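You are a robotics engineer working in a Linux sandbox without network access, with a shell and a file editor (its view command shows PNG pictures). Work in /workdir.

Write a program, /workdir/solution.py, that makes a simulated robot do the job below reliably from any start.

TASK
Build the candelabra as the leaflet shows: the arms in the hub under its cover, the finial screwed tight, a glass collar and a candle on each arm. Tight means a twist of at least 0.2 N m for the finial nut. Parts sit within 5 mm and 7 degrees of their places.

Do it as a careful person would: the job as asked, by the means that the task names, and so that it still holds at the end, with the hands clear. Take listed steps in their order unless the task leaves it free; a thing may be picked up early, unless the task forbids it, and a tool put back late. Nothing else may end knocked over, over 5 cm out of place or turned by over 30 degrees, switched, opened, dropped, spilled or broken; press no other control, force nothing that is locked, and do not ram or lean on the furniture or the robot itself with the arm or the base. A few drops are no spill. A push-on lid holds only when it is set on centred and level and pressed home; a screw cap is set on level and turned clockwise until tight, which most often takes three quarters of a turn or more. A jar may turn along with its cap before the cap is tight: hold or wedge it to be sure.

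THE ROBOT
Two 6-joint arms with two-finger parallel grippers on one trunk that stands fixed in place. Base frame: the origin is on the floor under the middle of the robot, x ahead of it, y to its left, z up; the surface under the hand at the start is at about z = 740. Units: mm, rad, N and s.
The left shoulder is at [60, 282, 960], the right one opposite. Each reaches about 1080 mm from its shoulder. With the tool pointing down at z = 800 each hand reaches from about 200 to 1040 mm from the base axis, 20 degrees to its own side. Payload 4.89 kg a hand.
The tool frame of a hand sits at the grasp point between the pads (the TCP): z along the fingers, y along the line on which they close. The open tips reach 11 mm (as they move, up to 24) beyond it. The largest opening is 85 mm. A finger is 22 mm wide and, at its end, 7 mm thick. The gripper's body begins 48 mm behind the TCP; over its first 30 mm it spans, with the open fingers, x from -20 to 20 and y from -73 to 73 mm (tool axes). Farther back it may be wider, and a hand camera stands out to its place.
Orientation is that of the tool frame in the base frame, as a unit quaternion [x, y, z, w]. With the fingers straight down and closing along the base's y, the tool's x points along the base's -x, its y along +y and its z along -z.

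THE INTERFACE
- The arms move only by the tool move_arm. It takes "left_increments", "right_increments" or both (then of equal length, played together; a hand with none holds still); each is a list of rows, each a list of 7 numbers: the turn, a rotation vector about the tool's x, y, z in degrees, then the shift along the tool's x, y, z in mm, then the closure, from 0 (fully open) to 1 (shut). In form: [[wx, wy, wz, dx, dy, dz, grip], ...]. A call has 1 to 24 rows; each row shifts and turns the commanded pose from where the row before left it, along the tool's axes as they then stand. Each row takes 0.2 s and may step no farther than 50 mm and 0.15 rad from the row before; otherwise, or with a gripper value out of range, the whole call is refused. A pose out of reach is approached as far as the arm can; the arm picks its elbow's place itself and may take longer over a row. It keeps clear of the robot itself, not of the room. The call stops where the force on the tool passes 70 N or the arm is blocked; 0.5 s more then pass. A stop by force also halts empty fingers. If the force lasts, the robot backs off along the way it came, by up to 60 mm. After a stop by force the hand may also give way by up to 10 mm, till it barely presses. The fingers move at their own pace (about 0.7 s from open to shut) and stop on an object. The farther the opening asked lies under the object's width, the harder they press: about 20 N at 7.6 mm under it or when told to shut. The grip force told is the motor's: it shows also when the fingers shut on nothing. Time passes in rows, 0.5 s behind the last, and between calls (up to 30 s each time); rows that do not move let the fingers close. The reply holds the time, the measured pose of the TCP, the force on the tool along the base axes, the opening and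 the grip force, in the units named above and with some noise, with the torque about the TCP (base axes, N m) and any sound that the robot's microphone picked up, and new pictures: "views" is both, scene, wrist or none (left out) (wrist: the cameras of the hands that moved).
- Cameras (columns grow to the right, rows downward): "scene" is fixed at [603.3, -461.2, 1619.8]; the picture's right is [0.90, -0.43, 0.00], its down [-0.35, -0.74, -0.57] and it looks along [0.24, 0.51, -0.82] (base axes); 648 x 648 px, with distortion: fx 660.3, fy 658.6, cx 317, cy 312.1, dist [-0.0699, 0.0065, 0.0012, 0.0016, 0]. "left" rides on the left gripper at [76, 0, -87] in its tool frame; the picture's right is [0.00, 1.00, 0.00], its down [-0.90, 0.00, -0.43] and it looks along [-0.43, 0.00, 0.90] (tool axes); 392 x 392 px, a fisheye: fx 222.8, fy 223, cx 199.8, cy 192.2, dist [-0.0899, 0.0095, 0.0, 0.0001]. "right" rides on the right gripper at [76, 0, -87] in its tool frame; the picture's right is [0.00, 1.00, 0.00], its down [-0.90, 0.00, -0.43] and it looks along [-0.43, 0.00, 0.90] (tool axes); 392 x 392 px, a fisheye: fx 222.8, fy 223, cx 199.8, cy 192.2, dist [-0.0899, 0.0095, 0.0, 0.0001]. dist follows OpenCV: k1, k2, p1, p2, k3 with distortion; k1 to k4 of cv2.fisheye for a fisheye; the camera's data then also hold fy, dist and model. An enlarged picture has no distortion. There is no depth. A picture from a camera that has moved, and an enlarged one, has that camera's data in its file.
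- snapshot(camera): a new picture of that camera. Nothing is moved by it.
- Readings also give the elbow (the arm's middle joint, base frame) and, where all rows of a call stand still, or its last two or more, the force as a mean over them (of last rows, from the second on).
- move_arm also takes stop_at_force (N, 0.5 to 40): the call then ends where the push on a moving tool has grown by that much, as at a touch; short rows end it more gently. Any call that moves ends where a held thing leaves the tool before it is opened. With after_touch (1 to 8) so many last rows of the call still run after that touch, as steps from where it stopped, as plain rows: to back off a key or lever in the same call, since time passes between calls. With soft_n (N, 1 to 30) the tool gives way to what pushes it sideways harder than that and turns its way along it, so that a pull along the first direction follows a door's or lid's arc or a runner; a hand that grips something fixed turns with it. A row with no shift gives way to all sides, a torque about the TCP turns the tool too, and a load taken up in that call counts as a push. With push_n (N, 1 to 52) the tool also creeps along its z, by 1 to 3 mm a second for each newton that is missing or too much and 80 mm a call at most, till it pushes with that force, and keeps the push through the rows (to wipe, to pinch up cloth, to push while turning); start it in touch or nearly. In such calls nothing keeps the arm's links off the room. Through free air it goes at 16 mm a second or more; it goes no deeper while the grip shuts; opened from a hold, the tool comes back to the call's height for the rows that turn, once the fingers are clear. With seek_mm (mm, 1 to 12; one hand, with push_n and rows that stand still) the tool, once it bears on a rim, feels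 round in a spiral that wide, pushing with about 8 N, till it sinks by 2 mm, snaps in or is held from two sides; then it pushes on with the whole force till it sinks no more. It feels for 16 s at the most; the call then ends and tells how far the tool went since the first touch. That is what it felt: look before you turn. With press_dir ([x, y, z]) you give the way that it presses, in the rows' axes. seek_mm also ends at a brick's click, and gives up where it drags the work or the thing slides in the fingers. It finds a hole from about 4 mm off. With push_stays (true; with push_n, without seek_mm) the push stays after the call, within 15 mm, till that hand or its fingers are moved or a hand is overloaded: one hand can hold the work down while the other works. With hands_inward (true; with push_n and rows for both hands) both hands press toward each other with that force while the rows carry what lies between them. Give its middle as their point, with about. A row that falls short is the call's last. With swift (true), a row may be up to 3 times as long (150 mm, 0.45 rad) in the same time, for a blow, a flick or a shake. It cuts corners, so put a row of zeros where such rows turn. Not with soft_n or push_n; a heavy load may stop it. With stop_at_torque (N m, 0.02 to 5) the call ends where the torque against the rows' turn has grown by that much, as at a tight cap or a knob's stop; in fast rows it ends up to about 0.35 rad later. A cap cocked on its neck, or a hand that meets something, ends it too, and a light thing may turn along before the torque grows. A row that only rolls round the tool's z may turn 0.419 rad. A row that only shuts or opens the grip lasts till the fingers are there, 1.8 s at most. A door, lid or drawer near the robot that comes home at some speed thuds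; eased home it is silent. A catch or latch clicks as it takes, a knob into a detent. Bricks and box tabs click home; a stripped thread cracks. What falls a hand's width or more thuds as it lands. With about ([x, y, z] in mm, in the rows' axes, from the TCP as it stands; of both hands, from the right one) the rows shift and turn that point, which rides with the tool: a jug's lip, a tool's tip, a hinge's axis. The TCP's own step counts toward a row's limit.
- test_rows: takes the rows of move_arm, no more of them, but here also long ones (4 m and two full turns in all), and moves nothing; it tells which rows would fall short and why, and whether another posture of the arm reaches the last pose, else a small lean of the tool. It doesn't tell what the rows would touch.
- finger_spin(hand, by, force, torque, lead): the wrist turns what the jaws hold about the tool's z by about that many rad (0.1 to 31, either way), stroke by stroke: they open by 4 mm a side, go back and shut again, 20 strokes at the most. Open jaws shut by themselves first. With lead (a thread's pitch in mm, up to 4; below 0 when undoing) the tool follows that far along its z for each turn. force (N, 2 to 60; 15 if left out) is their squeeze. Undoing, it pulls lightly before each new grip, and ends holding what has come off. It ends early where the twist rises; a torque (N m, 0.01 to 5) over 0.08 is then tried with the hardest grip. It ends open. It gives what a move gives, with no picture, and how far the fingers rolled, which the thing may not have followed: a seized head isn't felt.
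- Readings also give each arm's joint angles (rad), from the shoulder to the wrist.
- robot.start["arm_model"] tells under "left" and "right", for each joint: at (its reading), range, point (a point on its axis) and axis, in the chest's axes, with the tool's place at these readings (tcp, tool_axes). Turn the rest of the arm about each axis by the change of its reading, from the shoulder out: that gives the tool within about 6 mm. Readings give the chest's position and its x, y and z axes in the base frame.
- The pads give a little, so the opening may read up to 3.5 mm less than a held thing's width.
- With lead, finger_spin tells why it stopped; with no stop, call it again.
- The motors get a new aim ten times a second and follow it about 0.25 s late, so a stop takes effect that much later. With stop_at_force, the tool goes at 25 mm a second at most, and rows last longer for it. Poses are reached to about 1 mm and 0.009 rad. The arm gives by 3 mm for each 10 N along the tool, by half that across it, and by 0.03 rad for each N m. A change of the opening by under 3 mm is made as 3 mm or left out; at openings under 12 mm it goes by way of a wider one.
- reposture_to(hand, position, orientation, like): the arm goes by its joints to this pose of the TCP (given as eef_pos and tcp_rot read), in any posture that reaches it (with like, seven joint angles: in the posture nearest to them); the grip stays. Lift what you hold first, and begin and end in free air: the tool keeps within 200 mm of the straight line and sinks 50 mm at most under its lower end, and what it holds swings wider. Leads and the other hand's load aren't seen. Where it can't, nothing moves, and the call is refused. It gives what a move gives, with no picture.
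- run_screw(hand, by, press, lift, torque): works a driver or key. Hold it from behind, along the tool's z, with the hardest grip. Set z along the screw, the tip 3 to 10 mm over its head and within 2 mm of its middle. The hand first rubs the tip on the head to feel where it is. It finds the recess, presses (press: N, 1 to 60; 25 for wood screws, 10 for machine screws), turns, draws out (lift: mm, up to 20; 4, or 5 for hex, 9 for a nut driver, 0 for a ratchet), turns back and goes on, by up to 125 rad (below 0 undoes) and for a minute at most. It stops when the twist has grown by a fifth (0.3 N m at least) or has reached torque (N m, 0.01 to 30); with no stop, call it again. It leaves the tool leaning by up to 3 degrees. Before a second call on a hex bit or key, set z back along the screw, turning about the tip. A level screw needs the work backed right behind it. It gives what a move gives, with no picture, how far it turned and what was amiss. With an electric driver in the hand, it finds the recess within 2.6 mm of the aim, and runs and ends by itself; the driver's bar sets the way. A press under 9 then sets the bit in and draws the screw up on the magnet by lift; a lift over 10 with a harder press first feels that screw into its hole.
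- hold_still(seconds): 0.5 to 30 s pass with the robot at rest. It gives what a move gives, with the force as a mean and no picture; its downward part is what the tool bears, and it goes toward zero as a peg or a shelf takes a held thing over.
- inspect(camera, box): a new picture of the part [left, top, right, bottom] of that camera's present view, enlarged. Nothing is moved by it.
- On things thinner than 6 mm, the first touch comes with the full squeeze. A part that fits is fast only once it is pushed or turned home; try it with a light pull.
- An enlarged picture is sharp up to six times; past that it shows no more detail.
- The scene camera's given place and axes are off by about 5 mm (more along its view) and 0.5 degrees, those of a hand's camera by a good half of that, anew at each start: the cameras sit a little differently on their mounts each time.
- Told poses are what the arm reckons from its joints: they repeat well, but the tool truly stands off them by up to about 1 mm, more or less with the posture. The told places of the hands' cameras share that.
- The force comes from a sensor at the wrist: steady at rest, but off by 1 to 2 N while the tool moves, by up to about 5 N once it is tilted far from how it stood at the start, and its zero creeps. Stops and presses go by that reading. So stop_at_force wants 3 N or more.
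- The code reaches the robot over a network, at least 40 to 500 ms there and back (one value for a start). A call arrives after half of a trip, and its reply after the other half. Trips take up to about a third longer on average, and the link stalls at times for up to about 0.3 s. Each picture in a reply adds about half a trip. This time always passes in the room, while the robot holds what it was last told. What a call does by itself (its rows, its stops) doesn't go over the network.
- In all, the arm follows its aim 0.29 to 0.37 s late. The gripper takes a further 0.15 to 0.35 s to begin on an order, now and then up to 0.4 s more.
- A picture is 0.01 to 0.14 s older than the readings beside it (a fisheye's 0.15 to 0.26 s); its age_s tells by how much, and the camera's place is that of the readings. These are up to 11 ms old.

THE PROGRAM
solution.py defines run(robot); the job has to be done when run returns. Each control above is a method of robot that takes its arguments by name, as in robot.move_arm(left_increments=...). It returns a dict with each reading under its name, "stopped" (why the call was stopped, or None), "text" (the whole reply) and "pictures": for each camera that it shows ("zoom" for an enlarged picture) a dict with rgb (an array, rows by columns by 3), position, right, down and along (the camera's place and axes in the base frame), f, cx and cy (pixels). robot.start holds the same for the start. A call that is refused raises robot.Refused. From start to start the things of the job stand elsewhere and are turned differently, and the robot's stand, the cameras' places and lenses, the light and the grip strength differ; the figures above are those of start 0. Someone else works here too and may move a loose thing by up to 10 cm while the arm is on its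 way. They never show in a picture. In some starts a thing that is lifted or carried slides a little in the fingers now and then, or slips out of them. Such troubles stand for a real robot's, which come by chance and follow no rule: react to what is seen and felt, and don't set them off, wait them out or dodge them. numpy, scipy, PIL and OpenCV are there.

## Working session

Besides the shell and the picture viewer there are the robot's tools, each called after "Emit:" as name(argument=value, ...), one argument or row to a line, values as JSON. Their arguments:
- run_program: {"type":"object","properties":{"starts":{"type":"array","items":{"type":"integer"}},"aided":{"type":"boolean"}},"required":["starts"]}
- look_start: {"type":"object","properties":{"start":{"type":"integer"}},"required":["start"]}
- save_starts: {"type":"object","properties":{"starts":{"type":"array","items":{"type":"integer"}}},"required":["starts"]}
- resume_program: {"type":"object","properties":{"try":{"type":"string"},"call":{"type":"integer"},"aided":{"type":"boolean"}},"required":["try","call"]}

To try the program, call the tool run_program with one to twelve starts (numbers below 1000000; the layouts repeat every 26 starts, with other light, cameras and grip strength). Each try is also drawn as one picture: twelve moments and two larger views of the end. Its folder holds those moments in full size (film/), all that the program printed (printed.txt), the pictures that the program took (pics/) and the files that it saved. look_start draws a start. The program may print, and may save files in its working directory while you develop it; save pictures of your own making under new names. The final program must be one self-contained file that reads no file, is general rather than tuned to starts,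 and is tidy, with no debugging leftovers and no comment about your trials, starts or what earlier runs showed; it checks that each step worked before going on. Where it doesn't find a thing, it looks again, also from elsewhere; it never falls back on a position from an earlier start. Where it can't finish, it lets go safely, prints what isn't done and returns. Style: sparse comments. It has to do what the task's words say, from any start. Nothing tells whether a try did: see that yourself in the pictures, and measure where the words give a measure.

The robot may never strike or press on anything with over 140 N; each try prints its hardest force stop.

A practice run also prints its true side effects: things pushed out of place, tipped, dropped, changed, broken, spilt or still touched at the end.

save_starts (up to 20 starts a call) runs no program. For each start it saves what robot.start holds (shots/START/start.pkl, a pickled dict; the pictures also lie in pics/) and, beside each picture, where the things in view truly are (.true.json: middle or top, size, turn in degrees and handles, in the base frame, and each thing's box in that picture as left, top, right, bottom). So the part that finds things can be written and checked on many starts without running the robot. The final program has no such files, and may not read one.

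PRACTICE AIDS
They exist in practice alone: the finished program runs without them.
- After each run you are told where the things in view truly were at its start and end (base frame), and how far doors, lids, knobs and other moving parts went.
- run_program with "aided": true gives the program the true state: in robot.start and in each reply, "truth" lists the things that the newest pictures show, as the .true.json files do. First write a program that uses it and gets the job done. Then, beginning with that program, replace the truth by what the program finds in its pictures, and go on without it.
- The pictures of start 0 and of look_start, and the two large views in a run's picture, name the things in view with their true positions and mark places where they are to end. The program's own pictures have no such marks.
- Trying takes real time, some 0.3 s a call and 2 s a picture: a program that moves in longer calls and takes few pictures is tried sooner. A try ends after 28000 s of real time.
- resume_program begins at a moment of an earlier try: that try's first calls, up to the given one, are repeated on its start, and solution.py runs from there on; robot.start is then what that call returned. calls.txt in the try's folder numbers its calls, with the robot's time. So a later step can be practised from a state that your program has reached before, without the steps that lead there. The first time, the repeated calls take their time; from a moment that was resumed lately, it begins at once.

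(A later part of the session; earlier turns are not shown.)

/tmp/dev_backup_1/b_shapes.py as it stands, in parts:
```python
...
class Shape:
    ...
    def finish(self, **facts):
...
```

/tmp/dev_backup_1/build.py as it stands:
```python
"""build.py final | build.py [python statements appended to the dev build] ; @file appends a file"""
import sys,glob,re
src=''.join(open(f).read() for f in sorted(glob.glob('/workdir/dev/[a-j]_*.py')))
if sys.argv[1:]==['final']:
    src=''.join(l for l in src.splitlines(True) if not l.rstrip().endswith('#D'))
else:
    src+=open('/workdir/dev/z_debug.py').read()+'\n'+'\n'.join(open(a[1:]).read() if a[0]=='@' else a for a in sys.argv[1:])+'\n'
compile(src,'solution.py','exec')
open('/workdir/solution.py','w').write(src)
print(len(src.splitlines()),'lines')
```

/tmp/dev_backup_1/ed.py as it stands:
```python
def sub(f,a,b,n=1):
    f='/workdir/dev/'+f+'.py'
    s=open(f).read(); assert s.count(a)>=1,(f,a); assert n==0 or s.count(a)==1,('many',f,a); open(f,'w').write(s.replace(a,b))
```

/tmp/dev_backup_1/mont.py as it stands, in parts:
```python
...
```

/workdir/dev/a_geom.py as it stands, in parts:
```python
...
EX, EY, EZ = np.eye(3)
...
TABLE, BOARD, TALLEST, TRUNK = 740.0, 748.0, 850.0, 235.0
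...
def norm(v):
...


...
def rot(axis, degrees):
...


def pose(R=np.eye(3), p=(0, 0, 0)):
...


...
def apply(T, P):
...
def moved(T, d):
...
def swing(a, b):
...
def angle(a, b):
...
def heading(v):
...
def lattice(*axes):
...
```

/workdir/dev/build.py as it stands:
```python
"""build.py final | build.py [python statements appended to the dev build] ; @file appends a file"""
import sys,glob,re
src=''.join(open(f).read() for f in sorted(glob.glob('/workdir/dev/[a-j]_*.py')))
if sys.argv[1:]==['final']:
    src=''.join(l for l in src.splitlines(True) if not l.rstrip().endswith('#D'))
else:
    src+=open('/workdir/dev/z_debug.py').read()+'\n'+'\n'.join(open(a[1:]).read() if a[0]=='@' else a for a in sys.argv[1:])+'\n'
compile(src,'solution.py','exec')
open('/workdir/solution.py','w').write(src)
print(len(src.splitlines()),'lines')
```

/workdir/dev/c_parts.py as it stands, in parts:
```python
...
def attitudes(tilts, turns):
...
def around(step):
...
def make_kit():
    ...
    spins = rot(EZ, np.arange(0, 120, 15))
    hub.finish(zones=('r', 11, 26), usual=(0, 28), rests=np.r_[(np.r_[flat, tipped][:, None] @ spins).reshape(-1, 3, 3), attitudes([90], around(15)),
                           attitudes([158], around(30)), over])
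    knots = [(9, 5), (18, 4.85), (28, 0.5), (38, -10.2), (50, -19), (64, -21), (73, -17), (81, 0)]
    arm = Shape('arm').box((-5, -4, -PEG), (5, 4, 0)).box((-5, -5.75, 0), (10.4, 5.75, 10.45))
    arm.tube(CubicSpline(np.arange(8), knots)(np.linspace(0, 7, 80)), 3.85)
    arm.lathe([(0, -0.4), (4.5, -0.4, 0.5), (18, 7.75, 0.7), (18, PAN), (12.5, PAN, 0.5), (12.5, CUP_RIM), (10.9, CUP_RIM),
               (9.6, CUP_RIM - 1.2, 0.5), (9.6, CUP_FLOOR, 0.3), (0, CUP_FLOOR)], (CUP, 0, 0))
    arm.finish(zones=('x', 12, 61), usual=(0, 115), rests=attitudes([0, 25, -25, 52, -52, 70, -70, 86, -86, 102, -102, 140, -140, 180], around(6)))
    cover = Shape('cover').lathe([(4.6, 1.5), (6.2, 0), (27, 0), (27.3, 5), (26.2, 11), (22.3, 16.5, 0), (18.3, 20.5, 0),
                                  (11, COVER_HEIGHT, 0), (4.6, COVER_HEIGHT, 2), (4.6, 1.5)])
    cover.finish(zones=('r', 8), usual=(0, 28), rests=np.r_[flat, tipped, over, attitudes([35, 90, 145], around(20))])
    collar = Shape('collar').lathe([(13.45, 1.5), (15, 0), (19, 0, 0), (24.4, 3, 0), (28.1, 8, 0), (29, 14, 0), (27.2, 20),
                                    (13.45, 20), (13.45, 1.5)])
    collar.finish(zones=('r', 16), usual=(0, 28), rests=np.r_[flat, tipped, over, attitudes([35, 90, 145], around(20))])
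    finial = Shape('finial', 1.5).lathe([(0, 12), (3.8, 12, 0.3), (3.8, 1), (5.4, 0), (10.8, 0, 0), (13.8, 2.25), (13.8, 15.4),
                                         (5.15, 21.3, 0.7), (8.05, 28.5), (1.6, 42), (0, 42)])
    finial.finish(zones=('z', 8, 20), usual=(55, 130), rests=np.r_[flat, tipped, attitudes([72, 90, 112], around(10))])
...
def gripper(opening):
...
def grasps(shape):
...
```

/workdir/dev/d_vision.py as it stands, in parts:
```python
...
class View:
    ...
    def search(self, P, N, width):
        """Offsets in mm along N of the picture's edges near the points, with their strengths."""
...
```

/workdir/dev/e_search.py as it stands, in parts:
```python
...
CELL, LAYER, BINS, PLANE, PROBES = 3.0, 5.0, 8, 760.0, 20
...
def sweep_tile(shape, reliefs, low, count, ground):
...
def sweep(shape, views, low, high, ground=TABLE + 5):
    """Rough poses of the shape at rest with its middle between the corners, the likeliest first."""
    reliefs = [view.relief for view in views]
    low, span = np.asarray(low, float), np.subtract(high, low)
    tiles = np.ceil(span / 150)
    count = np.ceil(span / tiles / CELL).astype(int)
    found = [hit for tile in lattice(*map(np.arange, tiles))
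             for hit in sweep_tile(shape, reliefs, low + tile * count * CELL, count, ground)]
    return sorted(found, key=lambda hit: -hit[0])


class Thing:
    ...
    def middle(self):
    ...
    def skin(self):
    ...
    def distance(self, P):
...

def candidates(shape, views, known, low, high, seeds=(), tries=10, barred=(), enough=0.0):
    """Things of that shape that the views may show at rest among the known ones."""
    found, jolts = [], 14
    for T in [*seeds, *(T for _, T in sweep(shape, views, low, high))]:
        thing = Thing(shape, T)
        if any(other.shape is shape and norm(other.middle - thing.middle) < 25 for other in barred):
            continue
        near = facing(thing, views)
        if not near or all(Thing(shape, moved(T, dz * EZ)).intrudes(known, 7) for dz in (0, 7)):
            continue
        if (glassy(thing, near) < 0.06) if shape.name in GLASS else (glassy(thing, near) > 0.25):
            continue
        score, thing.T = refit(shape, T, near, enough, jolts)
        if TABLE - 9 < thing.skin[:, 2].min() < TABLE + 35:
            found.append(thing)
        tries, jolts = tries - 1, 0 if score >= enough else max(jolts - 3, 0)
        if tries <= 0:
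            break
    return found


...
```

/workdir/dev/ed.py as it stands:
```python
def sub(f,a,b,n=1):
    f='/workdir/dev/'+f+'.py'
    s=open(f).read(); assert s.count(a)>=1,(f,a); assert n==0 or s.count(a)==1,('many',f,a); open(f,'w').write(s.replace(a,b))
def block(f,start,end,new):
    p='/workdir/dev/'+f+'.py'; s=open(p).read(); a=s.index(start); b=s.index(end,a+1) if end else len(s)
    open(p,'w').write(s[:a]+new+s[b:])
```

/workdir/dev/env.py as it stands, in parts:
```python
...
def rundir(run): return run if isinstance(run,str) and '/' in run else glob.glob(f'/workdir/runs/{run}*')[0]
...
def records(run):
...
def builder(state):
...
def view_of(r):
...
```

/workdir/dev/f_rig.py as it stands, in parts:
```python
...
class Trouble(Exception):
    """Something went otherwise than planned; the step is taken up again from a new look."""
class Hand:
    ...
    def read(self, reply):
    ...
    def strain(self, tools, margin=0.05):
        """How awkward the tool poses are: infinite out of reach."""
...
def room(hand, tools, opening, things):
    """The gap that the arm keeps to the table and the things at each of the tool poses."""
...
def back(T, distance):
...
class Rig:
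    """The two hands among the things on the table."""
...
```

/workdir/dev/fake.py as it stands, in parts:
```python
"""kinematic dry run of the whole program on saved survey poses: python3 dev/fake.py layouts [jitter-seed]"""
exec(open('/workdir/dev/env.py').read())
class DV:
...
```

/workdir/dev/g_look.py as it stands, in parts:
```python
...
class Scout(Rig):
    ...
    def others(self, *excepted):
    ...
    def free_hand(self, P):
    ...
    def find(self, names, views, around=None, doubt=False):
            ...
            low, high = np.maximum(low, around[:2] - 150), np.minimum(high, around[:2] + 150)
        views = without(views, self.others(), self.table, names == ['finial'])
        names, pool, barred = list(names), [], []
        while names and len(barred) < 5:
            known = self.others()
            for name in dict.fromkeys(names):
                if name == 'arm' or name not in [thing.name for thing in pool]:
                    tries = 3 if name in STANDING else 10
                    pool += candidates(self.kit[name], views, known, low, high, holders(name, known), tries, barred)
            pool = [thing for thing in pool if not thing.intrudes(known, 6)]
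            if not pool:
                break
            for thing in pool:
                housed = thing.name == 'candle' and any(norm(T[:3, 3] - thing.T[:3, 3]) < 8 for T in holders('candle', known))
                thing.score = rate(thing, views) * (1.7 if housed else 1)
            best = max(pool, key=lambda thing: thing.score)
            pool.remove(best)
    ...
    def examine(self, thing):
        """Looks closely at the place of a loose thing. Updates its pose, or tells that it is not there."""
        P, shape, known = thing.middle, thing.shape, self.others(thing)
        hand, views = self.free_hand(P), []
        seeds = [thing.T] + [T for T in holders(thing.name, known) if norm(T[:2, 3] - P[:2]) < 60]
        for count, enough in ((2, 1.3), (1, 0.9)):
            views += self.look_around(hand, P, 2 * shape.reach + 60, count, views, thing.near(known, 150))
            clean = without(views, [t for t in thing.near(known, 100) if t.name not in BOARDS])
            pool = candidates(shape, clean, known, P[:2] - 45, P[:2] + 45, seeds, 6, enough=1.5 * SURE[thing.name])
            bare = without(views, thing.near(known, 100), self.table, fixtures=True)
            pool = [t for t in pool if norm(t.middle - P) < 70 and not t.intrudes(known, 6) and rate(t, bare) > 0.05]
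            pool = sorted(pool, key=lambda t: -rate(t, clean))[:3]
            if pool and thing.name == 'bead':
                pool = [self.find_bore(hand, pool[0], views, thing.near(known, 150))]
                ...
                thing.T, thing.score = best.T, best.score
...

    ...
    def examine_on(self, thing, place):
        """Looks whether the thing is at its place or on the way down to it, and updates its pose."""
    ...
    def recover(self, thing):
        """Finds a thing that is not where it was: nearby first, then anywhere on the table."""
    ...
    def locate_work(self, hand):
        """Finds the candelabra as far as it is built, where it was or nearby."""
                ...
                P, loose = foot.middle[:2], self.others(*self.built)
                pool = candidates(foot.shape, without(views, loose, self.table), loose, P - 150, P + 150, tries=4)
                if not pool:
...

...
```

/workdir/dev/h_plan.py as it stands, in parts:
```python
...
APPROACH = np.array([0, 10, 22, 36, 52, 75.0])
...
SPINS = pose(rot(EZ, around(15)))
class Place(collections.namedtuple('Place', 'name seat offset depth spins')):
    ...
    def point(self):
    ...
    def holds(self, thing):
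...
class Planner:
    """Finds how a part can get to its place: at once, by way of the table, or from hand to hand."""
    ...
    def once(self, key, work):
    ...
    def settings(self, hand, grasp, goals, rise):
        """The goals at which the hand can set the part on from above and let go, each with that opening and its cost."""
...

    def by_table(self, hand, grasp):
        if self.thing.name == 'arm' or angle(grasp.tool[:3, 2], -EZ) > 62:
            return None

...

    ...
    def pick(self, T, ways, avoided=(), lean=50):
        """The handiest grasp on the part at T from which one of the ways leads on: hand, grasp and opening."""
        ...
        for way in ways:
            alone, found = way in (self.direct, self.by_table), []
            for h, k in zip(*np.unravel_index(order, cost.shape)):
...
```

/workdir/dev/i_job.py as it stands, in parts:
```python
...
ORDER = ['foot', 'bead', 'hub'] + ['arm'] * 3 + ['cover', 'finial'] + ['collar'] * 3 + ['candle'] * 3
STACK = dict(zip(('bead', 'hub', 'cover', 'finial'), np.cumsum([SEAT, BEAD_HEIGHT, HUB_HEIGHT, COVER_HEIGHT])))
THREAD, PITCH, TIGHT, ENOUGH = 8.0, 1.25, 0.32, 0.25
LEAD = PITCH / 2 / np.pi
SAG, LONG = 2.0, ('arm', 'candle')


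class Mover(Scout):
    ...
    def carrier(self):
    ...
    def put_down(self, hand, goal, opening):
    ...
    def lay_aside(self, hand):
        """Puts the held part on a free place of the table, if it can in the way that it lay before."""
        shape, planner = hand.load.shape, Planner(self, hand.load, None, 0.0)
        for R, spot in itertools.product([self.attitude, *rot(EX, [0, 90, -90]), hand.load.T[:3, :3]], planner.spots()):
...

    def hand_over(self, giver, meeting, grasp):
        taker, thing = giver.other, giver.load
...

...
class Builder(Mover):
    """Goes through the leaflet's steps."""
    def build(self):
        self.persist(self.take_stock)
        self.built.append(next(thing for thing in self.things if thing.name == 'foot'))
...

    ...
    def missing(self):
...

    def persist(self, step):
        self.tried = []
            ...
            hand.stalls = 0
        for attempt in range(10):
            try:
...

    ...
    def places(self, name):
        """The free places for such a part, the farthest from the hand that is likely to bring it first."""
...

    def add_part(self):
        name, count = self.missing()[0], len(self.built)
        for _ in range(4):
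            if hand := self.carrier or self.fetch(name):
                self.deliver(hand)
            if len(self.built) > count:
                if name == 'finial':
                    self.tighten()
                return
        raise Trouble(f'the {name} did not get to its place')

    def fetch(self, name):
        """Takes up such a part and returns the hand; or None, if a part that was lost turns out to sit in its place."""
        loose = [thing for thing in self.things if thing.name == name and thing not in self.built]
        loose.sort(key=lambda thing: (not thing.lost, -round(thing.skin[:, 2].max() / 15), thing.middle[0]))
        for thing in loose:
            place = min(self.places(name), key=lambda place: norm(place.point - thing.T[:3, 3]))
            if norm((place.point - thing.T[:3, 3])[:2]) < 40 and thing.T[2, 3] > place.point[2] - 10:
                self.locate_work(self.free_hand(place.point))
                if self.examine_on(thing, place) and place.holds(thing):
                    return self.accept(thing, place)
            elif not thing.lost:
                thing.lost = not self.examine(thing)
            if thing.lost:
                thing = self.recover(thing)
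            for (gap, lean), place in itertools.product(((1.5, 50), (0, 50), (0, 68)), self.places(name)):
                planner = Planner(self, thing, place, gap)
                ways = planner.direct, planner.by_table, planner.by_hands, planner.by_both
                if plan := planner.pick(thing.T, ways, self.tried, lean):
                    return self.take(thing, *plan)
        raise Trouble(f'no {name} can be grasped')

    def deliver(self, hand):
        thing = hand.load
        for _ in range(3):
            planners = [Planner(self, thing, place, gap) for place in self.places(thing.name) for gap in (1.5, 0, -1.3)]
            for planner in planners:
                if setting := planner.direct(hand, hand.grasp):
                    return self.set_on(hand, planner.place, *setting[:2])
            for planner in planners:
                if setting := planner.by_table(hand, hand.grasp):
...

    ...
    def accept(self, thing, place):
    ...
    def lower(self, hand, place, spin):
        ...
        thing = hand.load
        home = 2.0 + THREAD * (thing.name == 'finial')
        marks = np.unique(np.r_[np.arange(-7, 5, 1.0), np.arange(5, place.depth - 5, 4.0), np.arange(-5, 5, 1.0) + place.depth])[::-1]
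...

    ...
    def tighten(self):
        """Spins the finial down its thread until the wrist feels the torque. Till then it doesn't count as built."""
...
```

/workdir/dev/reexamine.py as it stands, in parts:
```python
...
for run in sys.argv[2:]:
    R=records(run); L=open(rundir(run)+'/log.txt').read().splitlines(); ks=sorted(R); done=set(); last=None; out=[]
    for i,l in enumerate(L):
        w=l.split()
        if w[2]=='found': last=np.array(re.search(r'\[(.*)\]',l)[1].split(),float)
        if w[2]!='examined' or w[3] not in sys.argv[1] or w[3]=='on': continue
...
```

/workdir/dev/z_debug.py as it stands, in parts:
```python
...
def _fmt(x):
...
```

```bash
cd /workdir; python3 - <<'E'
import sys; sys.path.insert(0,'dev')
from ed import *
sub('e_search',"def candidates(shape, views, known, low, high, seeds=(), tries=10, barred=(), enough=0.0):","def candidates(shape, views, known, table, low, high, seeds=(), tries=10, barred=(), enough=0.0):")
sub('e_search',"        if TABLE - 9 < thing.skin[:, 2].min() < TABLE + 35:","        if TABLE - 9 < thing.skin[thing.skin[:, 0] > table[0, 0] + 8, 2].min(initial=np.inf) < TABLE + 35:")
sub('g_look',"candidates(self.kit[name], views, known, low, high,","candidates(self.kit[name], views, known, self.table, low, high,")
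sub('g_look',"candidates(shape, clean, known, P[:2]","candidates(shape, clean, known, self.table, P[:2]")
sub('g_look',"self.table), loose, P - 150","self.table), loose, self.table, P - 150")
sub('c_parts',"""    arm.finish(zones=('x', 12, 61), usual=(0, 115), rests=attitudes([0, 25, -25, 52, -52, 70, -70, 86, -86, 102, -102, 140, -140, 180], around(6)))
""","""    lies = [(0, 2), (25, 0), (52, -5), (70, 0), (86, 5), (102, 7), (94, 18), (140, 0), (180, 0)]
    lies = [rot(EY, -pitch) @ rot(EX, roll) for tilt, pitch in lies for roll in {tilt, -tilt % 360}]
    arm.finish(zones=('x', 12, 61), usual=(0, 115), rests=(rot(EZ, around(6))[:, None] @ lies).reshape(-1, 3, 3))
""")
E
python3 dev/reexamine.py arm 025_start9 2>&1 | cut -c1-1500
```

```text
Still running in the background as job /tmp/bash_jobs.1000/1a2ef5fc9771 (pid 5697).
```

```bash
kill -- -$(cat /tmp/bash_jobs.1000/1a2ef5fc9771/pid); cd /workdir; cat > /tmp/t1.py <<'E'
exec(open('/workdir/dev/env.py').read())
R=records('025_start9'); T=np.load('/tmp/arm9.npy')
L=[l for l in open(rundir('025_start9')+'/log.txt')]
ks=sorted(R); import re
n=0
for i,l in enumerate(L):
    w=l.split()
    if w[2:4]==['found','arm']:
        P=np.array(re.search(r'\[(.*)\]',l)[1].split(),float)
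        if norm(P-[611,343,749])<25:
            c=int(L[i+1].split()[0]); j=ks.index(c); cs=ks[j-1:j+1]
            b=builder(R[cs[0]]['state']); V=[view_of(R[k]) for k in cs]; sh=b.kit['arm']
            t=Thing(sh,pose(p=P-sh.middle)); it=iter([V[:2],[]]); b.look_around=lambda *a,**k: next(it,[])
            t0=time.time(); print(cs,P,b.examine(t),time.time()-t0); n+=1
            if n>5: break
E
timeout 500 python3 /tmp/t1.py
```

```text
examined arm (([611.13 342.67 748.62], 101.09, 0.29), ([594.36 321.00 766.52], 85.94, 0.06), ([597.53 349.02 763.40], 20.82, 0.06))
[55, 58] [609.75 341.31 750.12] True 4.810168504714966
examined arm (([611.28 342.57 748.05], 101.29, 0.32), ([624.15 360.30 774.66], 7.80, 0.07), ([602.03 347.00 759.56], 16.19, 0.06))
[122, 125] [608.52 343.98 757.49] True 3.0139589309692383
examined arm (([611.39 342.51 748.47], 101.56, 0.36), ([609.68 342.64 767.46], 16.67, 0.05))
[175, 178] [608.38 341.59 756.42] True 2.7286577224731445
examined arm (([613.66 339.22 755.73], 63.83, 0.09), ([604.27 374.80 767.03], 43.14, 0.08), ([593.64 321.17 766.29], 85.73, 0.08))
[257, 260] [610.82 340.97 752.14] False 4.9077959060668945
examined arm (([611.22 342.40 748.35], 101.30, 0.36), ([605.80 332.69 766.85], 7.72, 0.06), ([595.36 380.56 756.85], 91.74, 0.07))
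[381, 384] [611.91 342.58 751.03] True 2.7224624156951904
examined arm (([610.93 342.42 748.23], 100.53, 0.35))
[459, 462] [610.23 342.   749.66] True 2.7356035709381104
```

```bash
cd /workdir; python3 - <<'E'
import sys; sys.path.insert(0,'dev')
from ed import *
sub('e_search',"""    found, jolts = [], 14
    for T in [*seeds, *(T for _, T in sweep(shape, views, low, high))]:
""","""    found, jolts, hits, front = [], 14, sweep(shape, views, low, high), table[0, 0]
    if shape.name == 'arm' and low[0] < front:
        hits += sweep(shape, views, low, (front + 30, high[1]), TABLE - 12)
    for T in [*seeds, *(T for _, T in sorted(hits, key=lambda hit: -hit[0]))]:
""")
sub('e_search',"""        if TABLE - 9 < thing.skin[thing.skin[:, 0] > table[0, 0] + 8, 2].min(initial=np.inf) < TABLE + 35:""","""        skin = thing.skin
        if TABLE - 9 < skin[(skin[:, 0] > front + 8) & (skin[:, 1] < table[1, 1] - 8), 2].min(initial=np.inf) < TABLE + 35:""")
sub('e_search','''"""Rough poses of the shape at rest with its middle between the corners, the likeliest first."""''','''"""Scores and rough poses of the shape at rest with its middle between the corners."""''')
sub('e_search',"""    found = [hit for tile in lattice(*map(np.arange, tiles))
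             for hit in sweep_tile(shape, reliefs, low + tile * count * CELL, count, ground)]
    return sorted(found, key=lambda hit: -hit[0])
""","""    return [hit for tile in lattice(*map(np.arange, tiles))
            for hit in sweep_tile(shape, reliefs, low + tile * count * CELL, count, ground)]
""")
E
timeout 500 python3 /tmp/t1.py | cut -c1-100; grep -n -B3 -A12 "no finial" runs/025_start7/log.txt | cut -c1-200 | head -60
```

```text
examined arm (([611.13 342.67 748.62], 101.09, 0.29), ([610.14 343.01 755.60], 101.79, 0.10), ([597.
[55, 58] [609.75 341.31 750.12] True 4.848360538482666
examined arm (([611.28 342.57 748.05], 101.29, 0.32), ([611.28 342.57 748.05], 101.28, 0.32), ([602.
[122, 125] [608.52 343.98 757.49] True 3.0402417182922363
examined arm (([611.39 342.51 748.47], 101.56, 0.36), ([611.43 342.93 750.61], 102.01, 0.22), ([609.
[175, 178] [608.38 341.59 756.42] True 2.8854806423187256
examined arm (([611.11 342.49 748.70], 100.93, 0.30), ([614.20 341.69 758.21], 73.40, 0.08), ([614.7
[257, 260] [610.82 340.97 752.14] True 2.6892759799957275
examined arm (([611.22 342.40 748.35], 101.30, 0.36), ([611.22 342.40 748.35], 101.30, 0.36), ([595.
[381, 384] [611.91 342.58 751.03] True 2.6013622283935547
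examined arm (([610.93 342.42 748.23], 100.53, 0.35), ([609.28 342.55 754.43], 89.60, 0.14), ([614.3
[459, 462] [610.23 342.   749.66] True 2.5783534049987793
155- 270   747s CHECKPOINT step 7 t= 550.70
156- 277   754s examined finial (([954.95 -88.64 752.40], 89.93, 0.40), ([954.96 -88.63 752.39], 89.92, 0.40), ([965.86 -93.79 757.39], 112.76, 0.08))
157- 277   754s    truth finial at [954.95 -88.64 752.40] err [-0.05 -0.64 -0.60] tilt 89.93 90 yaw -106.02 164.00
158: 277   769s TROUBLE no finial can be grasped
159- 277   769s CHECKPOINT trouble 7 t= 561.60
160- 283   780s examined finial (([955.09 -88.15 752.39], 89.62, 0.39), ([955.09 -88.15 752.38], 89.63, 0.39), ([966.56 -86.60 751.18], 105.08, 0.09))
161- 283   780s    truth finial at [955.09 -88.15 752.39] err [0.09 -0.15 -0.61] tilt 89.62 90 yaw -106.07 164.00
162: 283   791s TROUBLE no finial can be grasped
163- 283   791s CHECKPOINT trouble 7 t= 582.50
164- 289   801s examined finial (([955.06 -88.61 752.31], 89.58, 0.38), ([955.06 -88.61 752.31], 89.56, 0.38), ([966.89 -81.88 750.51], 123.01, 0.06))
165- 289   801s    truth finial at [955.06 -88.61 752.31] err [0.06 -0.61 -0.69] tilt 89.58 90 yaw -105.87 164.00
166- 289   809s take finial right (27, 0.60, (3, 75)) 53 20.26 75.00
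167- 293   816s recheck [0.11 -0.01 0.03] 0.42
168- 296   820s gripped finial 26.80 [0.50 -1.20 2.00] 27.90
169- 297   822s hand over right [820.01 -90.47 861.79] (27, 0.00, (6, 0))
170- 303   836s measured finial 0.32 [-0.09 0.14 -0.89] [0.08 0.47 0.29]
171- 303   836s    truth finial at [820.42 -80.24 880.79] err [0.42 -0.24 -1.21] tilt 29.69 30 yaw -166.69 -72.00
172- 306   843s gripped finial 26.50 [2.20 0.20 -0.60] 28.20
173- 309   849s set on finial left [685.74 109.25 888.77] 45 0.19
174- 312   852s load finial True 0.47 0.52 [-0.05 -0.55 -0.03]
```

```bash
cd /workdir; cat > /tmp/t3.py <<'E'
exec(open('/workdir/dev/env.py').read())
s=pickle.load(open(rundir('025_start7')+'/state_277.pkl','rb')); b=builder(s)
for t in b.things:
    if norm(t.middle[:2]-[955,-88])<260: print(t.name,t.middle,heading(t.T[:3,0]))
th=[t for t in b.things if t.name=='finial'][0]; print(th.T)
pl=Planner(b,th,b.places('finial')[0],0)
tools=th.T@np.array([g.tool for g in pl.grasps]); tilt=angle(tools[:,:3,2],-EZ)
for h in b.hands:
    st=h.strain(tools,.15)+h.strain(back(tools,75)); ok=np.flatnonzero(np.isfinite(st)&(tilt<68)); print(h.name,len(ok))
    rows=[]
    for k in ok:
        g=pl.grasps[k]
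        gap=room(h,tools[k,None],g.width+4,pl.things)[0]
        ga=[room(h,back(tools[k],APPROACH),g.width+m,pl.things+[th]).min() for m in (26,18,11)]
        who=min(pl.things,key=lambda t:t.distance(apply(tools[k],gripper(31).skin)).min()).name
        rows.append((min(gap,max(ga)),gap,g.kind,round(tilt[k]),np.round(ga,1),who,round(apply(tools[k],gripper(31).skin)[:,2].min()-TABLE,1)))
    rows.sort(key=lambda r:-r[0])
    for r in rows[:12]: print(_fmt(r))
E
python3 /tmp/t3.py
```

```text
tray [ 793.34 -148.51  751.93] -88.75469512360577
collar [ 786.41 -138.27  758.48] -0.04595696066794023
collar [ 787.11 -256.93  756.38] 0.13389315888379755
candle [ 879.85 -221.51  795.96] -0.0021094194676278943
candle [ 877.6  -146.68  796.94] -0.013396291741314547
candle [876.64 -71.73 795.44] -0.013807339172243848
finial [954.95 -88.64 752.4 ] -106.02306140982706
[[ -0.28   0.    -0.96 975.14]
 [ -0.96   0.01   0.28 -94.43]
 [  0.01   1.     0.   752.37]
 [  0.     0.     0.     1.  ]]
left 29
(-36.73, -35.73, (3, 300), 42, [-36.70 -36.70 -36.70], candle, -5.70)
(-36.73, -35.73, (3, 60), 42, [-36.70 -36.70 -36.70], candle, -5.70)
(-60.50, -55.51, (6, 45), 45, [-60.50 -60.50 -60.50], candle, 0.30)
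(-60.75, -56.05, (3, 45), 45, [-60.80 -60.80 -60.80], candle, 2.40)
(-62.34, -54.25, (6, 45), 47, [-62.30 -62.30 -62.30], candle, -5.00)
(-62.34, -54.25, (6, 315), 47, [-62.30 -62.30 -62.30], candle, -5.00)
(-62.50, -53.20, (3, 45), 47, [-62.50 -62.50 -62.50], candle, -2.40)
(-63.00, -36.77, (6, 30), 64, [-63.00 -63.00 -63.00], candle, -15.80)
(-63.00, -36.77, (6, 330), 64, [-63.00 -63.00 -63.00], candle, -11.10)
(-63.00, -53.11, (3, 45), 47, [-63.00 -63.00 -63.00], candle, -3.00)
(-63.00, -53.11, (3, 315), 47, [-63.00 -63.00 -63.00], candle, -3.00)
(-64.75, -36.44, (3, 30), 64, [-64.80 -64.80 -64.80], candle, -14.50)
right 92
(-0.28, -0.28, (3, 75), 21, [-0.30 -0.30 -0.30], candle, 1.70)
(-1.83, -0.82, (3, 90), 29, [-3.30 -2.60 -1.80], candle, -0.80)
(-1.83, -0.82, (3, 270), 29, [-3.30 -2.60 -1.80], candle, -0.80)
(-2.59, -2.59, (6, 75), 21, [-2.60 -2.60 -2.60], candle, -1.10)
(-3.75, -3.75, (6, 285), 21, [-3.80 -3.80 -3.80], candle, -1.10)
(-3.75, -3.65, (3, 285), 21, [-3.80 -3.80 -3.80], candle, 1.70)
(-4.45, -3.44, (6, 90), 29, [-5.90 -5.30 -4.50], candle, -3.40)
(-4.45, -3.44, (6, 270), 29, [-5.90 -5.30 -4.50], candle, -3.40)
(-5.25, -5.25, (6, 60), 30, [-5.20 -5.20 -5.20], candle, 1.70)
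(-5.27, -5.27, (3, 60), 30, [-5.30 -5.30 -5.30], candle, 4.30)
(-6.59, -6.59, (3, 60), 33, [-6.60 -6.60 -6.60], candle, -1.20)
(-6.79, -6.50, (6, 300), 30, [-6.80 -6.80 -6.80], candle, 1.70)
```

```bash
cd /workdir; awk '$1>=60 && $1<=175' runs/025_start8/log.txt | cut -c1-170; grep -i -n "foot" runs/025_start8/printed.txt | head
```

```text
  65   396s examined arm (([648.93 407.93 752.99], 85.57, 0.26), ([648.93 407.93 752.99], 85.57, 0.26), ([675.21 370.23 781.28], 20.07, 0.13))
  68   431s examined arm (([648.95 408.17 752.99], 85.36, 0.28), ([648.95 408.17 752.99], 85.36, 0.28), ([681.00 398.93 781.06], 5.40, 0.07))
  68   431s    truth arm at [648.95 408.17 752.99] err [-1.05 0.17 -0.01] tilt 85.36 85 yaw -107.99 -109.00
  68   456s found arm [825.44 410.47 785.76] 0.20
  74   478s examined arm (([826.65 410.55 783.60], 0.64, 0.30), ([826.65 410.55 783.60], 0.64, 0.30), ([821.85 410.91 783.39], 0.56, 0.16))
  74   478s    truth arm at [826.65 410.55 783.60] err [-0.35 0.55 -0.40] tilt 0.64 0 yaw -99.28 -99.00
  74   482s found finial [718.16 -198.53 763.84] 0.21
  81   493s examined finial (([718.43 -198.23 761.50], 90.24, 0.40), ([718.43 -198.23 761.50], 90.24, 0.40), ([732.20 -196.78 752.92], 93.47, 0.10))
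  81   493s    truth finial at [718.43 -198.23 761.50] err [0.43 -0.23 0.50] tilt 90.24 90 yaw -104.82 -168.00
  88   501s work [867.60 84.76 820.55] [0.00 0.00 -0.05] 0.37
  88   501s take foot left (8, 0.17, (12, 345)) 34 14.98 15.00
  92   504s recheck [0.69 -0.21 0.20] 0.41
  95   507s gripped foot 7.90 [0.50 0.20 1.40] 28.80
  96   508s put down foot [686.00 60.00 740.00]
  99   514s down [686.26 61.77 740.06] [0.50 0.40 -8.00]
 108   522s work [685.51 60.96 821.44] [-0.00 -0.00 0.00] 0.23
 108   522s CHECKPOINT step 1 t= 271.10
 114   529s bore 0.70 0.91 19.49
 114   529s examined bead (([721.66 478.67 770.25], 0.01, 0.51))
 114   529s    truth bead at [721.66 478.67 770.25] err [-0.34 -0.33 -0.75] tilt 0.01 0 yaw -0.00 -159.00
 114   530s take bead left (51, 0.60, (7, 330)) 77 29.99 30.00
 118   534s recheck [1.53 0.89 0.26] 0.54
 121   538s gripped bead 50.90 [0.80 0.10 1.00] 28.60
 122   539s set on bead left [685.50 60.96 780.44] 69 29.71
 125   544s load bead True 0.34 0.40 [-0.63 -0.88 -0.48]
 126   544s tracked foot True [4.39 -1.02 0.02] [0.00 0.00 0.00] 0.02
 130   549s tracked foot True [2.66 -1.22 -0.01] [0.00 0.00 0.00] 0.01
 136   560s work [682.84 61.97 821.43] [-0.00 0.00 -0.00] 0.01
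 152   594s work [759.33 -5.85 821.05] [0.00 -0.00 0.00] 0.44
 152   594s TROUBLE the foot was not where it had been
 152   594s CHECKPOINT trouble 1 t= 355.70
 152   594s set on bead left [759.32 -5.85 780.05] 69 29.72
 155   597s load bead True 0.36 0.39 [0.01 -0.04 0.00]
 156   598s tracked foot True [-1.09 0.25 -0.00] [-0.00 -0.00 -0.00] 0.40
 157   599s CHECKPOINT hover 1 t= 361.70
 158   601s lowered 120.66 [2.80 -0.20 1.10] [-0.01 0.10 -0.03]
 159   602s lowered 120.73 [2.60 -0.50 0.20] [-0.01 0.05 -0.02]
 160   607s sought [1.20 0.02 82.58 1.00] stopped in row 3 (left hand): it sank and bears again, or is held from two sides; the commanded pose is now the measured one
 161   609s lowered 74.46 [1.70 -0.50 -3.30] [0.19 0.10 0.09]
 167   618s tracked foot True [0.69 -0.62 -0.12] [0.00 0.01 -0.00] 0.30
 167   618s aligned (foot) [0.30 -0.23 0.11] 0.21
 167   618s aligned (foot) [-0.67 0.34 -0.51] 0.37
 167   618s tracked foot True [-0.02 0.01 0.03] [-0.00 0.00 0.00] 0.38
 167   618s aligned (foot) [0.01 -0.03 -0.02] 0.21
 167   618s aligned (foot) [-0.00 0.00 0.00] 0.38
 167   619s measured bead 0.36 [-1.09 0.53 -0.34] [0.13 2.99 -0.08]
 167   619s    truth bead at [759.37 -4.97 932.68] err [0.37 0.03 1.68] tilt 3.21 3 yaw -45.11 149.00
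 168   620s CHECKPOINT hover 1 t= 388.20
 169   622s lowered 109.77 [2.40 1.80 -0.40] [0.12 0.09 -0.01]
 171   628s lowered 1.57 [1.90 3.40 1.70] [0.17 0.10 0.03]
 175   631s confirm bead [0.65 0.08 0.33] [0.06 0.18 -0.00] 0.43
 175   631s    truth bead at [758.90 -6.21 802.96] err [-0.10 -0.21 -0.04] tilt 0.00 0 yaw -45.00 149.00
1:Trying again, as the foot was not where it had been.
```

```bash
cd /workdir; python3 - <<'E'
import sys; sys.path.insert(0,'dev')
from ed import *
sub('h_plan',"""    def by_table(self, hand, grasp):
""","""    def aside(self, hand, grasp, R=None):
        \"\"\"The setting on a free place of the table, in the attitude R or the part's present one.\"\"\"
        shape, R = self.thing.shape, self.thing.T[:3, :3] if R is None else R
        if angle(R[:, 2], EZ) < 20 and shape.name != 'arm':
            R = Rotation.from_rotvec(swing(R[:, 2], EZ)).as_matrix() @ R
        goals = SPINS @ pose(R, -R @ shape.middle - ((shape.skin - shape.middle) @ R[2]).min() * EZ)
        return next((setting for spot in self.once('spots', self.spots) for setting in self.settings(hand, grasp, moved(goals, spot), 25)), None)

    def by_table(self, hand, grasp):
""")
sub('h_plan',"alone, found = way in (self.direct, self.by_table), []","alone, found = way not in (self.by_hands, self.by_both), []")
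block('i_job',"        shape, planner = hand.load.shape, Planner(self, hand.load, None, 0.0)","    def hand_over(","""        planner = Planner(self, hand.load, None, 0.0)
        for R in (self.attitude, *rot(EX, [0, 90, -90]), None):
            if setting := planner.aside(hand, hand.grasp, R):
                return self.put_down(hand, *setting[:2])

""")
block('i_job',"    def add_part(self):","    def deliver(","""    def add_part(self):
        name, count = self.missing()[0], len(self.built)
        for _ in range(5):
            if self.carrier and self.carrier.load.name != name:
                self.lay_aside(self.carrier)
            elif hand := self.carrier or self.fetch(name):
                self.deliver(hand)
            if len(self.built) > count:
                if name == 'finial':
                    self.tighten()
                return
        raise Trouble(f'the {name} did not get to its place')

    def loose(self, name):
        things = [thing for thing in self.things if thing.name == name and thing not in self.built]
        return sorted(things, key=lambda thing: (not thing.lost, -round(thing.skin[:, 2].max() / 15), thing.middle[0]))

    def plan(self, thing, demands):
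        for (gap, lean), place in itertools.product(demands, self.places(thing.name)):
            planner = Planner(self, thing, place, gap)
            ways = planner.direct, planner.by_table, planner.by_hands, planner.by_both
            if plan := planner.pick(thing.T, ways, self.tried, lean):
                return plan
        return None

    def fetch(self, name):
        \"\"\"Takes up such a part and returns the hand; or None, if one sat in its place already or had to be freed first.\"\"\"
        for thing in self.loose(name):
            place = min(self.places(name), key=lambda place: norm(place.point - thing.T[:3, 3]))
            if norm((place.point - thing.T[:3, 3])[:2]) < 40 and thing.T[2, 3] > place.point[2] - 10:
                self.locate_work(self.free_hand(place.point))
                if self.examine_on(thing, place) and place.holds(thing):
                    return self.accept(thing, place)
            elif not thing.lost:
                thing.lost = not self.examine(thing)
            if thing.lost:
                thing = self.recover(thing)
            if plan := self.plan(thing, DEMANDS):
                return self.take(thing, *plan)
        if not any(self.make_way(thing) for thing in self.loose(name)):
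            raise Trouble(f'no {name} can be grasped')
        return None

    def make_way(self, thing):
        \"\"\"Lays aside a loose part that keeps the hands from the thing. Tells whether there was one.\"\"\"
        near = [other for other in thing.near(self.others(*self.built), 110) if other.name in ORDER]
        blocker = None
        for other in sorted(near, key=lambda other: other.distance(thing.skin).min()):
            other.lost = True
            if self.plan(thing, DEMANDS[1:2]):
                blocker = other
                break
        for other in near:
            other.lost = False
        if not blocker:
            return False
        if not self.examine(blocker):
            return bool(self.recover(blocker))
        planner = Planner(self, blocker, None, 0.0)
        if plan := planner.pick(blocker.T, [planner.aside], self.tried, 68):
            self.lay_aside(self.take(blocker, *plan))
        return bool(plan)

""")
sub('i_job',"SAG, LONG = 2.0, ('arm', 'candle')\n","SAG, LONG = 2.0, ('arm', 'candle')\nDEMANDS = ((1.5, 50), (0, 50), (0, 68), (-1.3, 68))\n")
sub('i_job',"home = 2.0 + THREAD","home = 2.8 + THREAD")
sub('i_job',"self.persist(self.take_stock)","self.persist(self.take_stock, 4)")
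sub('i_job',"def persist(self, step):","def persist(self, step, attempts=10):")
sub('i_job',"for attempt in range(10):","for attempt in range(attempts):")
E
cat dev/fake.py dev/fakeall.sh; cat > /tmp/t3.py <<'E'
exec(open('/workdir/dev/env.py').read())
s=pickle.load(open(rundir('025_start7')+'/state_277.pkl','rb')); b=builder(s)
th=b.loose('finial')[0]
t0=time.time(); p=b.plan(th,DEMANDS); print(p[0].name,p[1][1:],p[2],time.time()-t0)
b.examine=lambda t:True
def take(t,h,g,o): print('take',t.name,t.middle,h.name,g[1:],o); h.load,h.grasp=t,g; b.attitude=t.T[:3,:3]; return h
b.take=take; b.put_down=lambda h,goal,o: print('down',goal,o)
t0=time.time(); print(b.make_way(th),time.time()-t0)
E
python3 /tmp/t3.py
```

```text
"""kinematic dry run of the whole program on saved survey poses: python3 dev/fake.py layouts [jitter-seed]"""
exec(open('/workdir/dev/env.py').read())
class DV:
    def __init__(s,c): s.camera=c; s.eye=c[:3,3]
    def behind(s,t): list(t); return s
    def changed(s,**k): return s
fit=lambda shape,T,*a,**k: T
support=lambda *a,**k: 0.6
def rate(t,*a): t.score=0.6; return 0.6
without=lambda v,*a,**k: v
candidates=lambda shape,views,known,low,high,seeds=(),*a,**k: [Thing(shape,seeds[0])]
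class Fake(Builder):
    def call(self,control,**a):
        self.count+=1; self.last={'left_grip_force':0,'right_grip_force':0,'stopped':None}
        if control=='move_arm':
            for h in self.hands:
                for r in a.get(h.name+'_increments',()):
                    assert norm(np.array(r[3:6]))<=50 and np.radians(norm(np.array(r[:3])))<=0.15,r
                    T=h.T@pose(Rotation.from_rotvec(np.radians(r[:3])).as_matrix(),r[3:6]); self.clock+=0.2
                    if 'stop_at_force' in a and h.load and self.floor is not None and (T@inv(h.grasp.tool))[2,3]<self.floor: return dict(stopped='force')
                    h.T=T
                    h.opening=max(85*(1-r[6]),self.width if r[6]>.99 else 0) if not(r[6]>.99 and h.load) else h.grasp.width
                    if h.load: h.load.T=h.T@inv(h.grasp.tool)
                    if h.chain.inverse(h.T)[1]<-0.05: self.events.append('UNREACH')
        self.clock+=0.7
        return {'stopped':'torque' if control=='finger_spin' and a['by']<20 else None,'fingers rolled':min(a.get('by',0)-(5 if a.get('by',0)<20 else 0),16)}
    floor=None; width=0
    def close_on(self,h,t,g): self.width=g.width; super().close_on(h,t,g)
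    def lower(self,h,place,spin):
        self.floor=place.point[2]+THREAD*(place.name=='finial')-0.5
        try: return super().lower(h,place,spin)
        finally: self.floor=None
    def picture(self,h,P,size): self.pics+=1; return DV(h.T@h.mount)
    def calibrate(self,h): h.mount=MOUNT.copy()
    def find_bore(self,h,b,v,n): return b
    def take_stock(self):
        self.survey(); self.things=self.given; self.table=np.array([(602.,-520),(1040,735)])
    def check_load(self,h,v): return RNG.random()>0.2
    def note(self,*a):
        if a[0]=='take': self.events.append(f'{a[1]}:{a[2][0]}')
        elif a[0] in('hand over','put down'): self.events.append(a[0].upper().replace(' ','_'))
        elif a[0]=='TROUBLE': self.events.append('!!'+a[1])
    def checkpoint(self,*a,**k): pass
    def compare(self,t): pass
    def halt(self,t):
        self.troubles=getattr(self,'troubles',0)+1
        if self.troubles>3: raise SystemExit
def dry(n,change=None):
    r=_R(); r.start=pickle.load(open(f'/workdir/shots/{n}/start.pkl','rb')); b=Fake(r); b.events=[]; b.pics=0
    b.given=[Thing(b.kit[k[0]],k[1]) for k in pickle.load(open(f'/workdir/dev/known/known{n}.pkl','rb'))]
    if change: change(b)
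    t0=time.time()
    try: b.build(); res='ok'
    except SystemExit: res='HALT'
    except Trouble as e: res='GAVE UP'
    print(n,res,len(b.built),f'{time.time()-t0:.0f}s calls {b.count} pics {b.pics} sim {b.clock:.0f}',' '.join(b.events),flush=True)
    return b
RNG=np.random.default_rng(0)
if __name__=='__main__' and sys.argv[1:]:
    for n in map(int,sys.argv[1].split(',')): dry(n)
cd /workdir; python3 dev/fake.py 0,1,2,3,4,5,6 > /tmp/f1.txt 2>&1 &  python3 dev/fake.py 7,8,9,10,11,12 > /tmp/f2.txt 2>&1; wait
cat /tmp/f1.txt /tmp/f2.txt | grep -v "^Trying" | sed 's/foot:. PUT_DOWN//; s/HAND_OVER/H/g; s/calls.*sim//; s/\(bead\|hub\|arm\|cover\|finial\|collar\|candle\)://g' | cut -c1-200 | tail -20
right (27, 0.6, (3, np.int64(75))) 53 18.312684774398804
take candle [876.64 -71.73 795.44] right (18, 0.0, (12, np.int64(345))) 44
down [[  0.87  -0.5   -0.   855.98]
 [  0.5    0.87  -0.    49.99]
 [ -0.    -0.     1.   740.  ]
 [  0.     0.     0.     1.  ]] 36
True 4.16813325881958
```

```bash
cd /workdir; cat > dev/exp9.py <<'E'
DEMANDS = DEMANDS[:3]
_seen = set()
_confirm0, _call0 = Builder.confirm, Rig.call
def _confirm(self, hand, thing):
    _confirm0(self, hand, thing)
    key = thing.name, thing.name == 'finial' and thing.T[2, 3] < self.built[0].T[2, 3] + STACK['finial'] + 2
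    if key not in _seen:
        _seen.add(key)
        raise Trouble('forced confirm ' + thing.name)
Builder.confirm = _confirm
def _call(self, control, **a):
    if control == 'finger_spin' and 'jam' not in _seen:
        _seen.add('jam'); a['by'] = 14
        return dict(_call0(self, control, **a), stopped='forced torque')
    return _call0(self, control, **a)
Rig.call = _call
E
python3 dev/build.py "MAX_TROUBLES=16" @dev/exp9.py
```

```text
2205 lines
```

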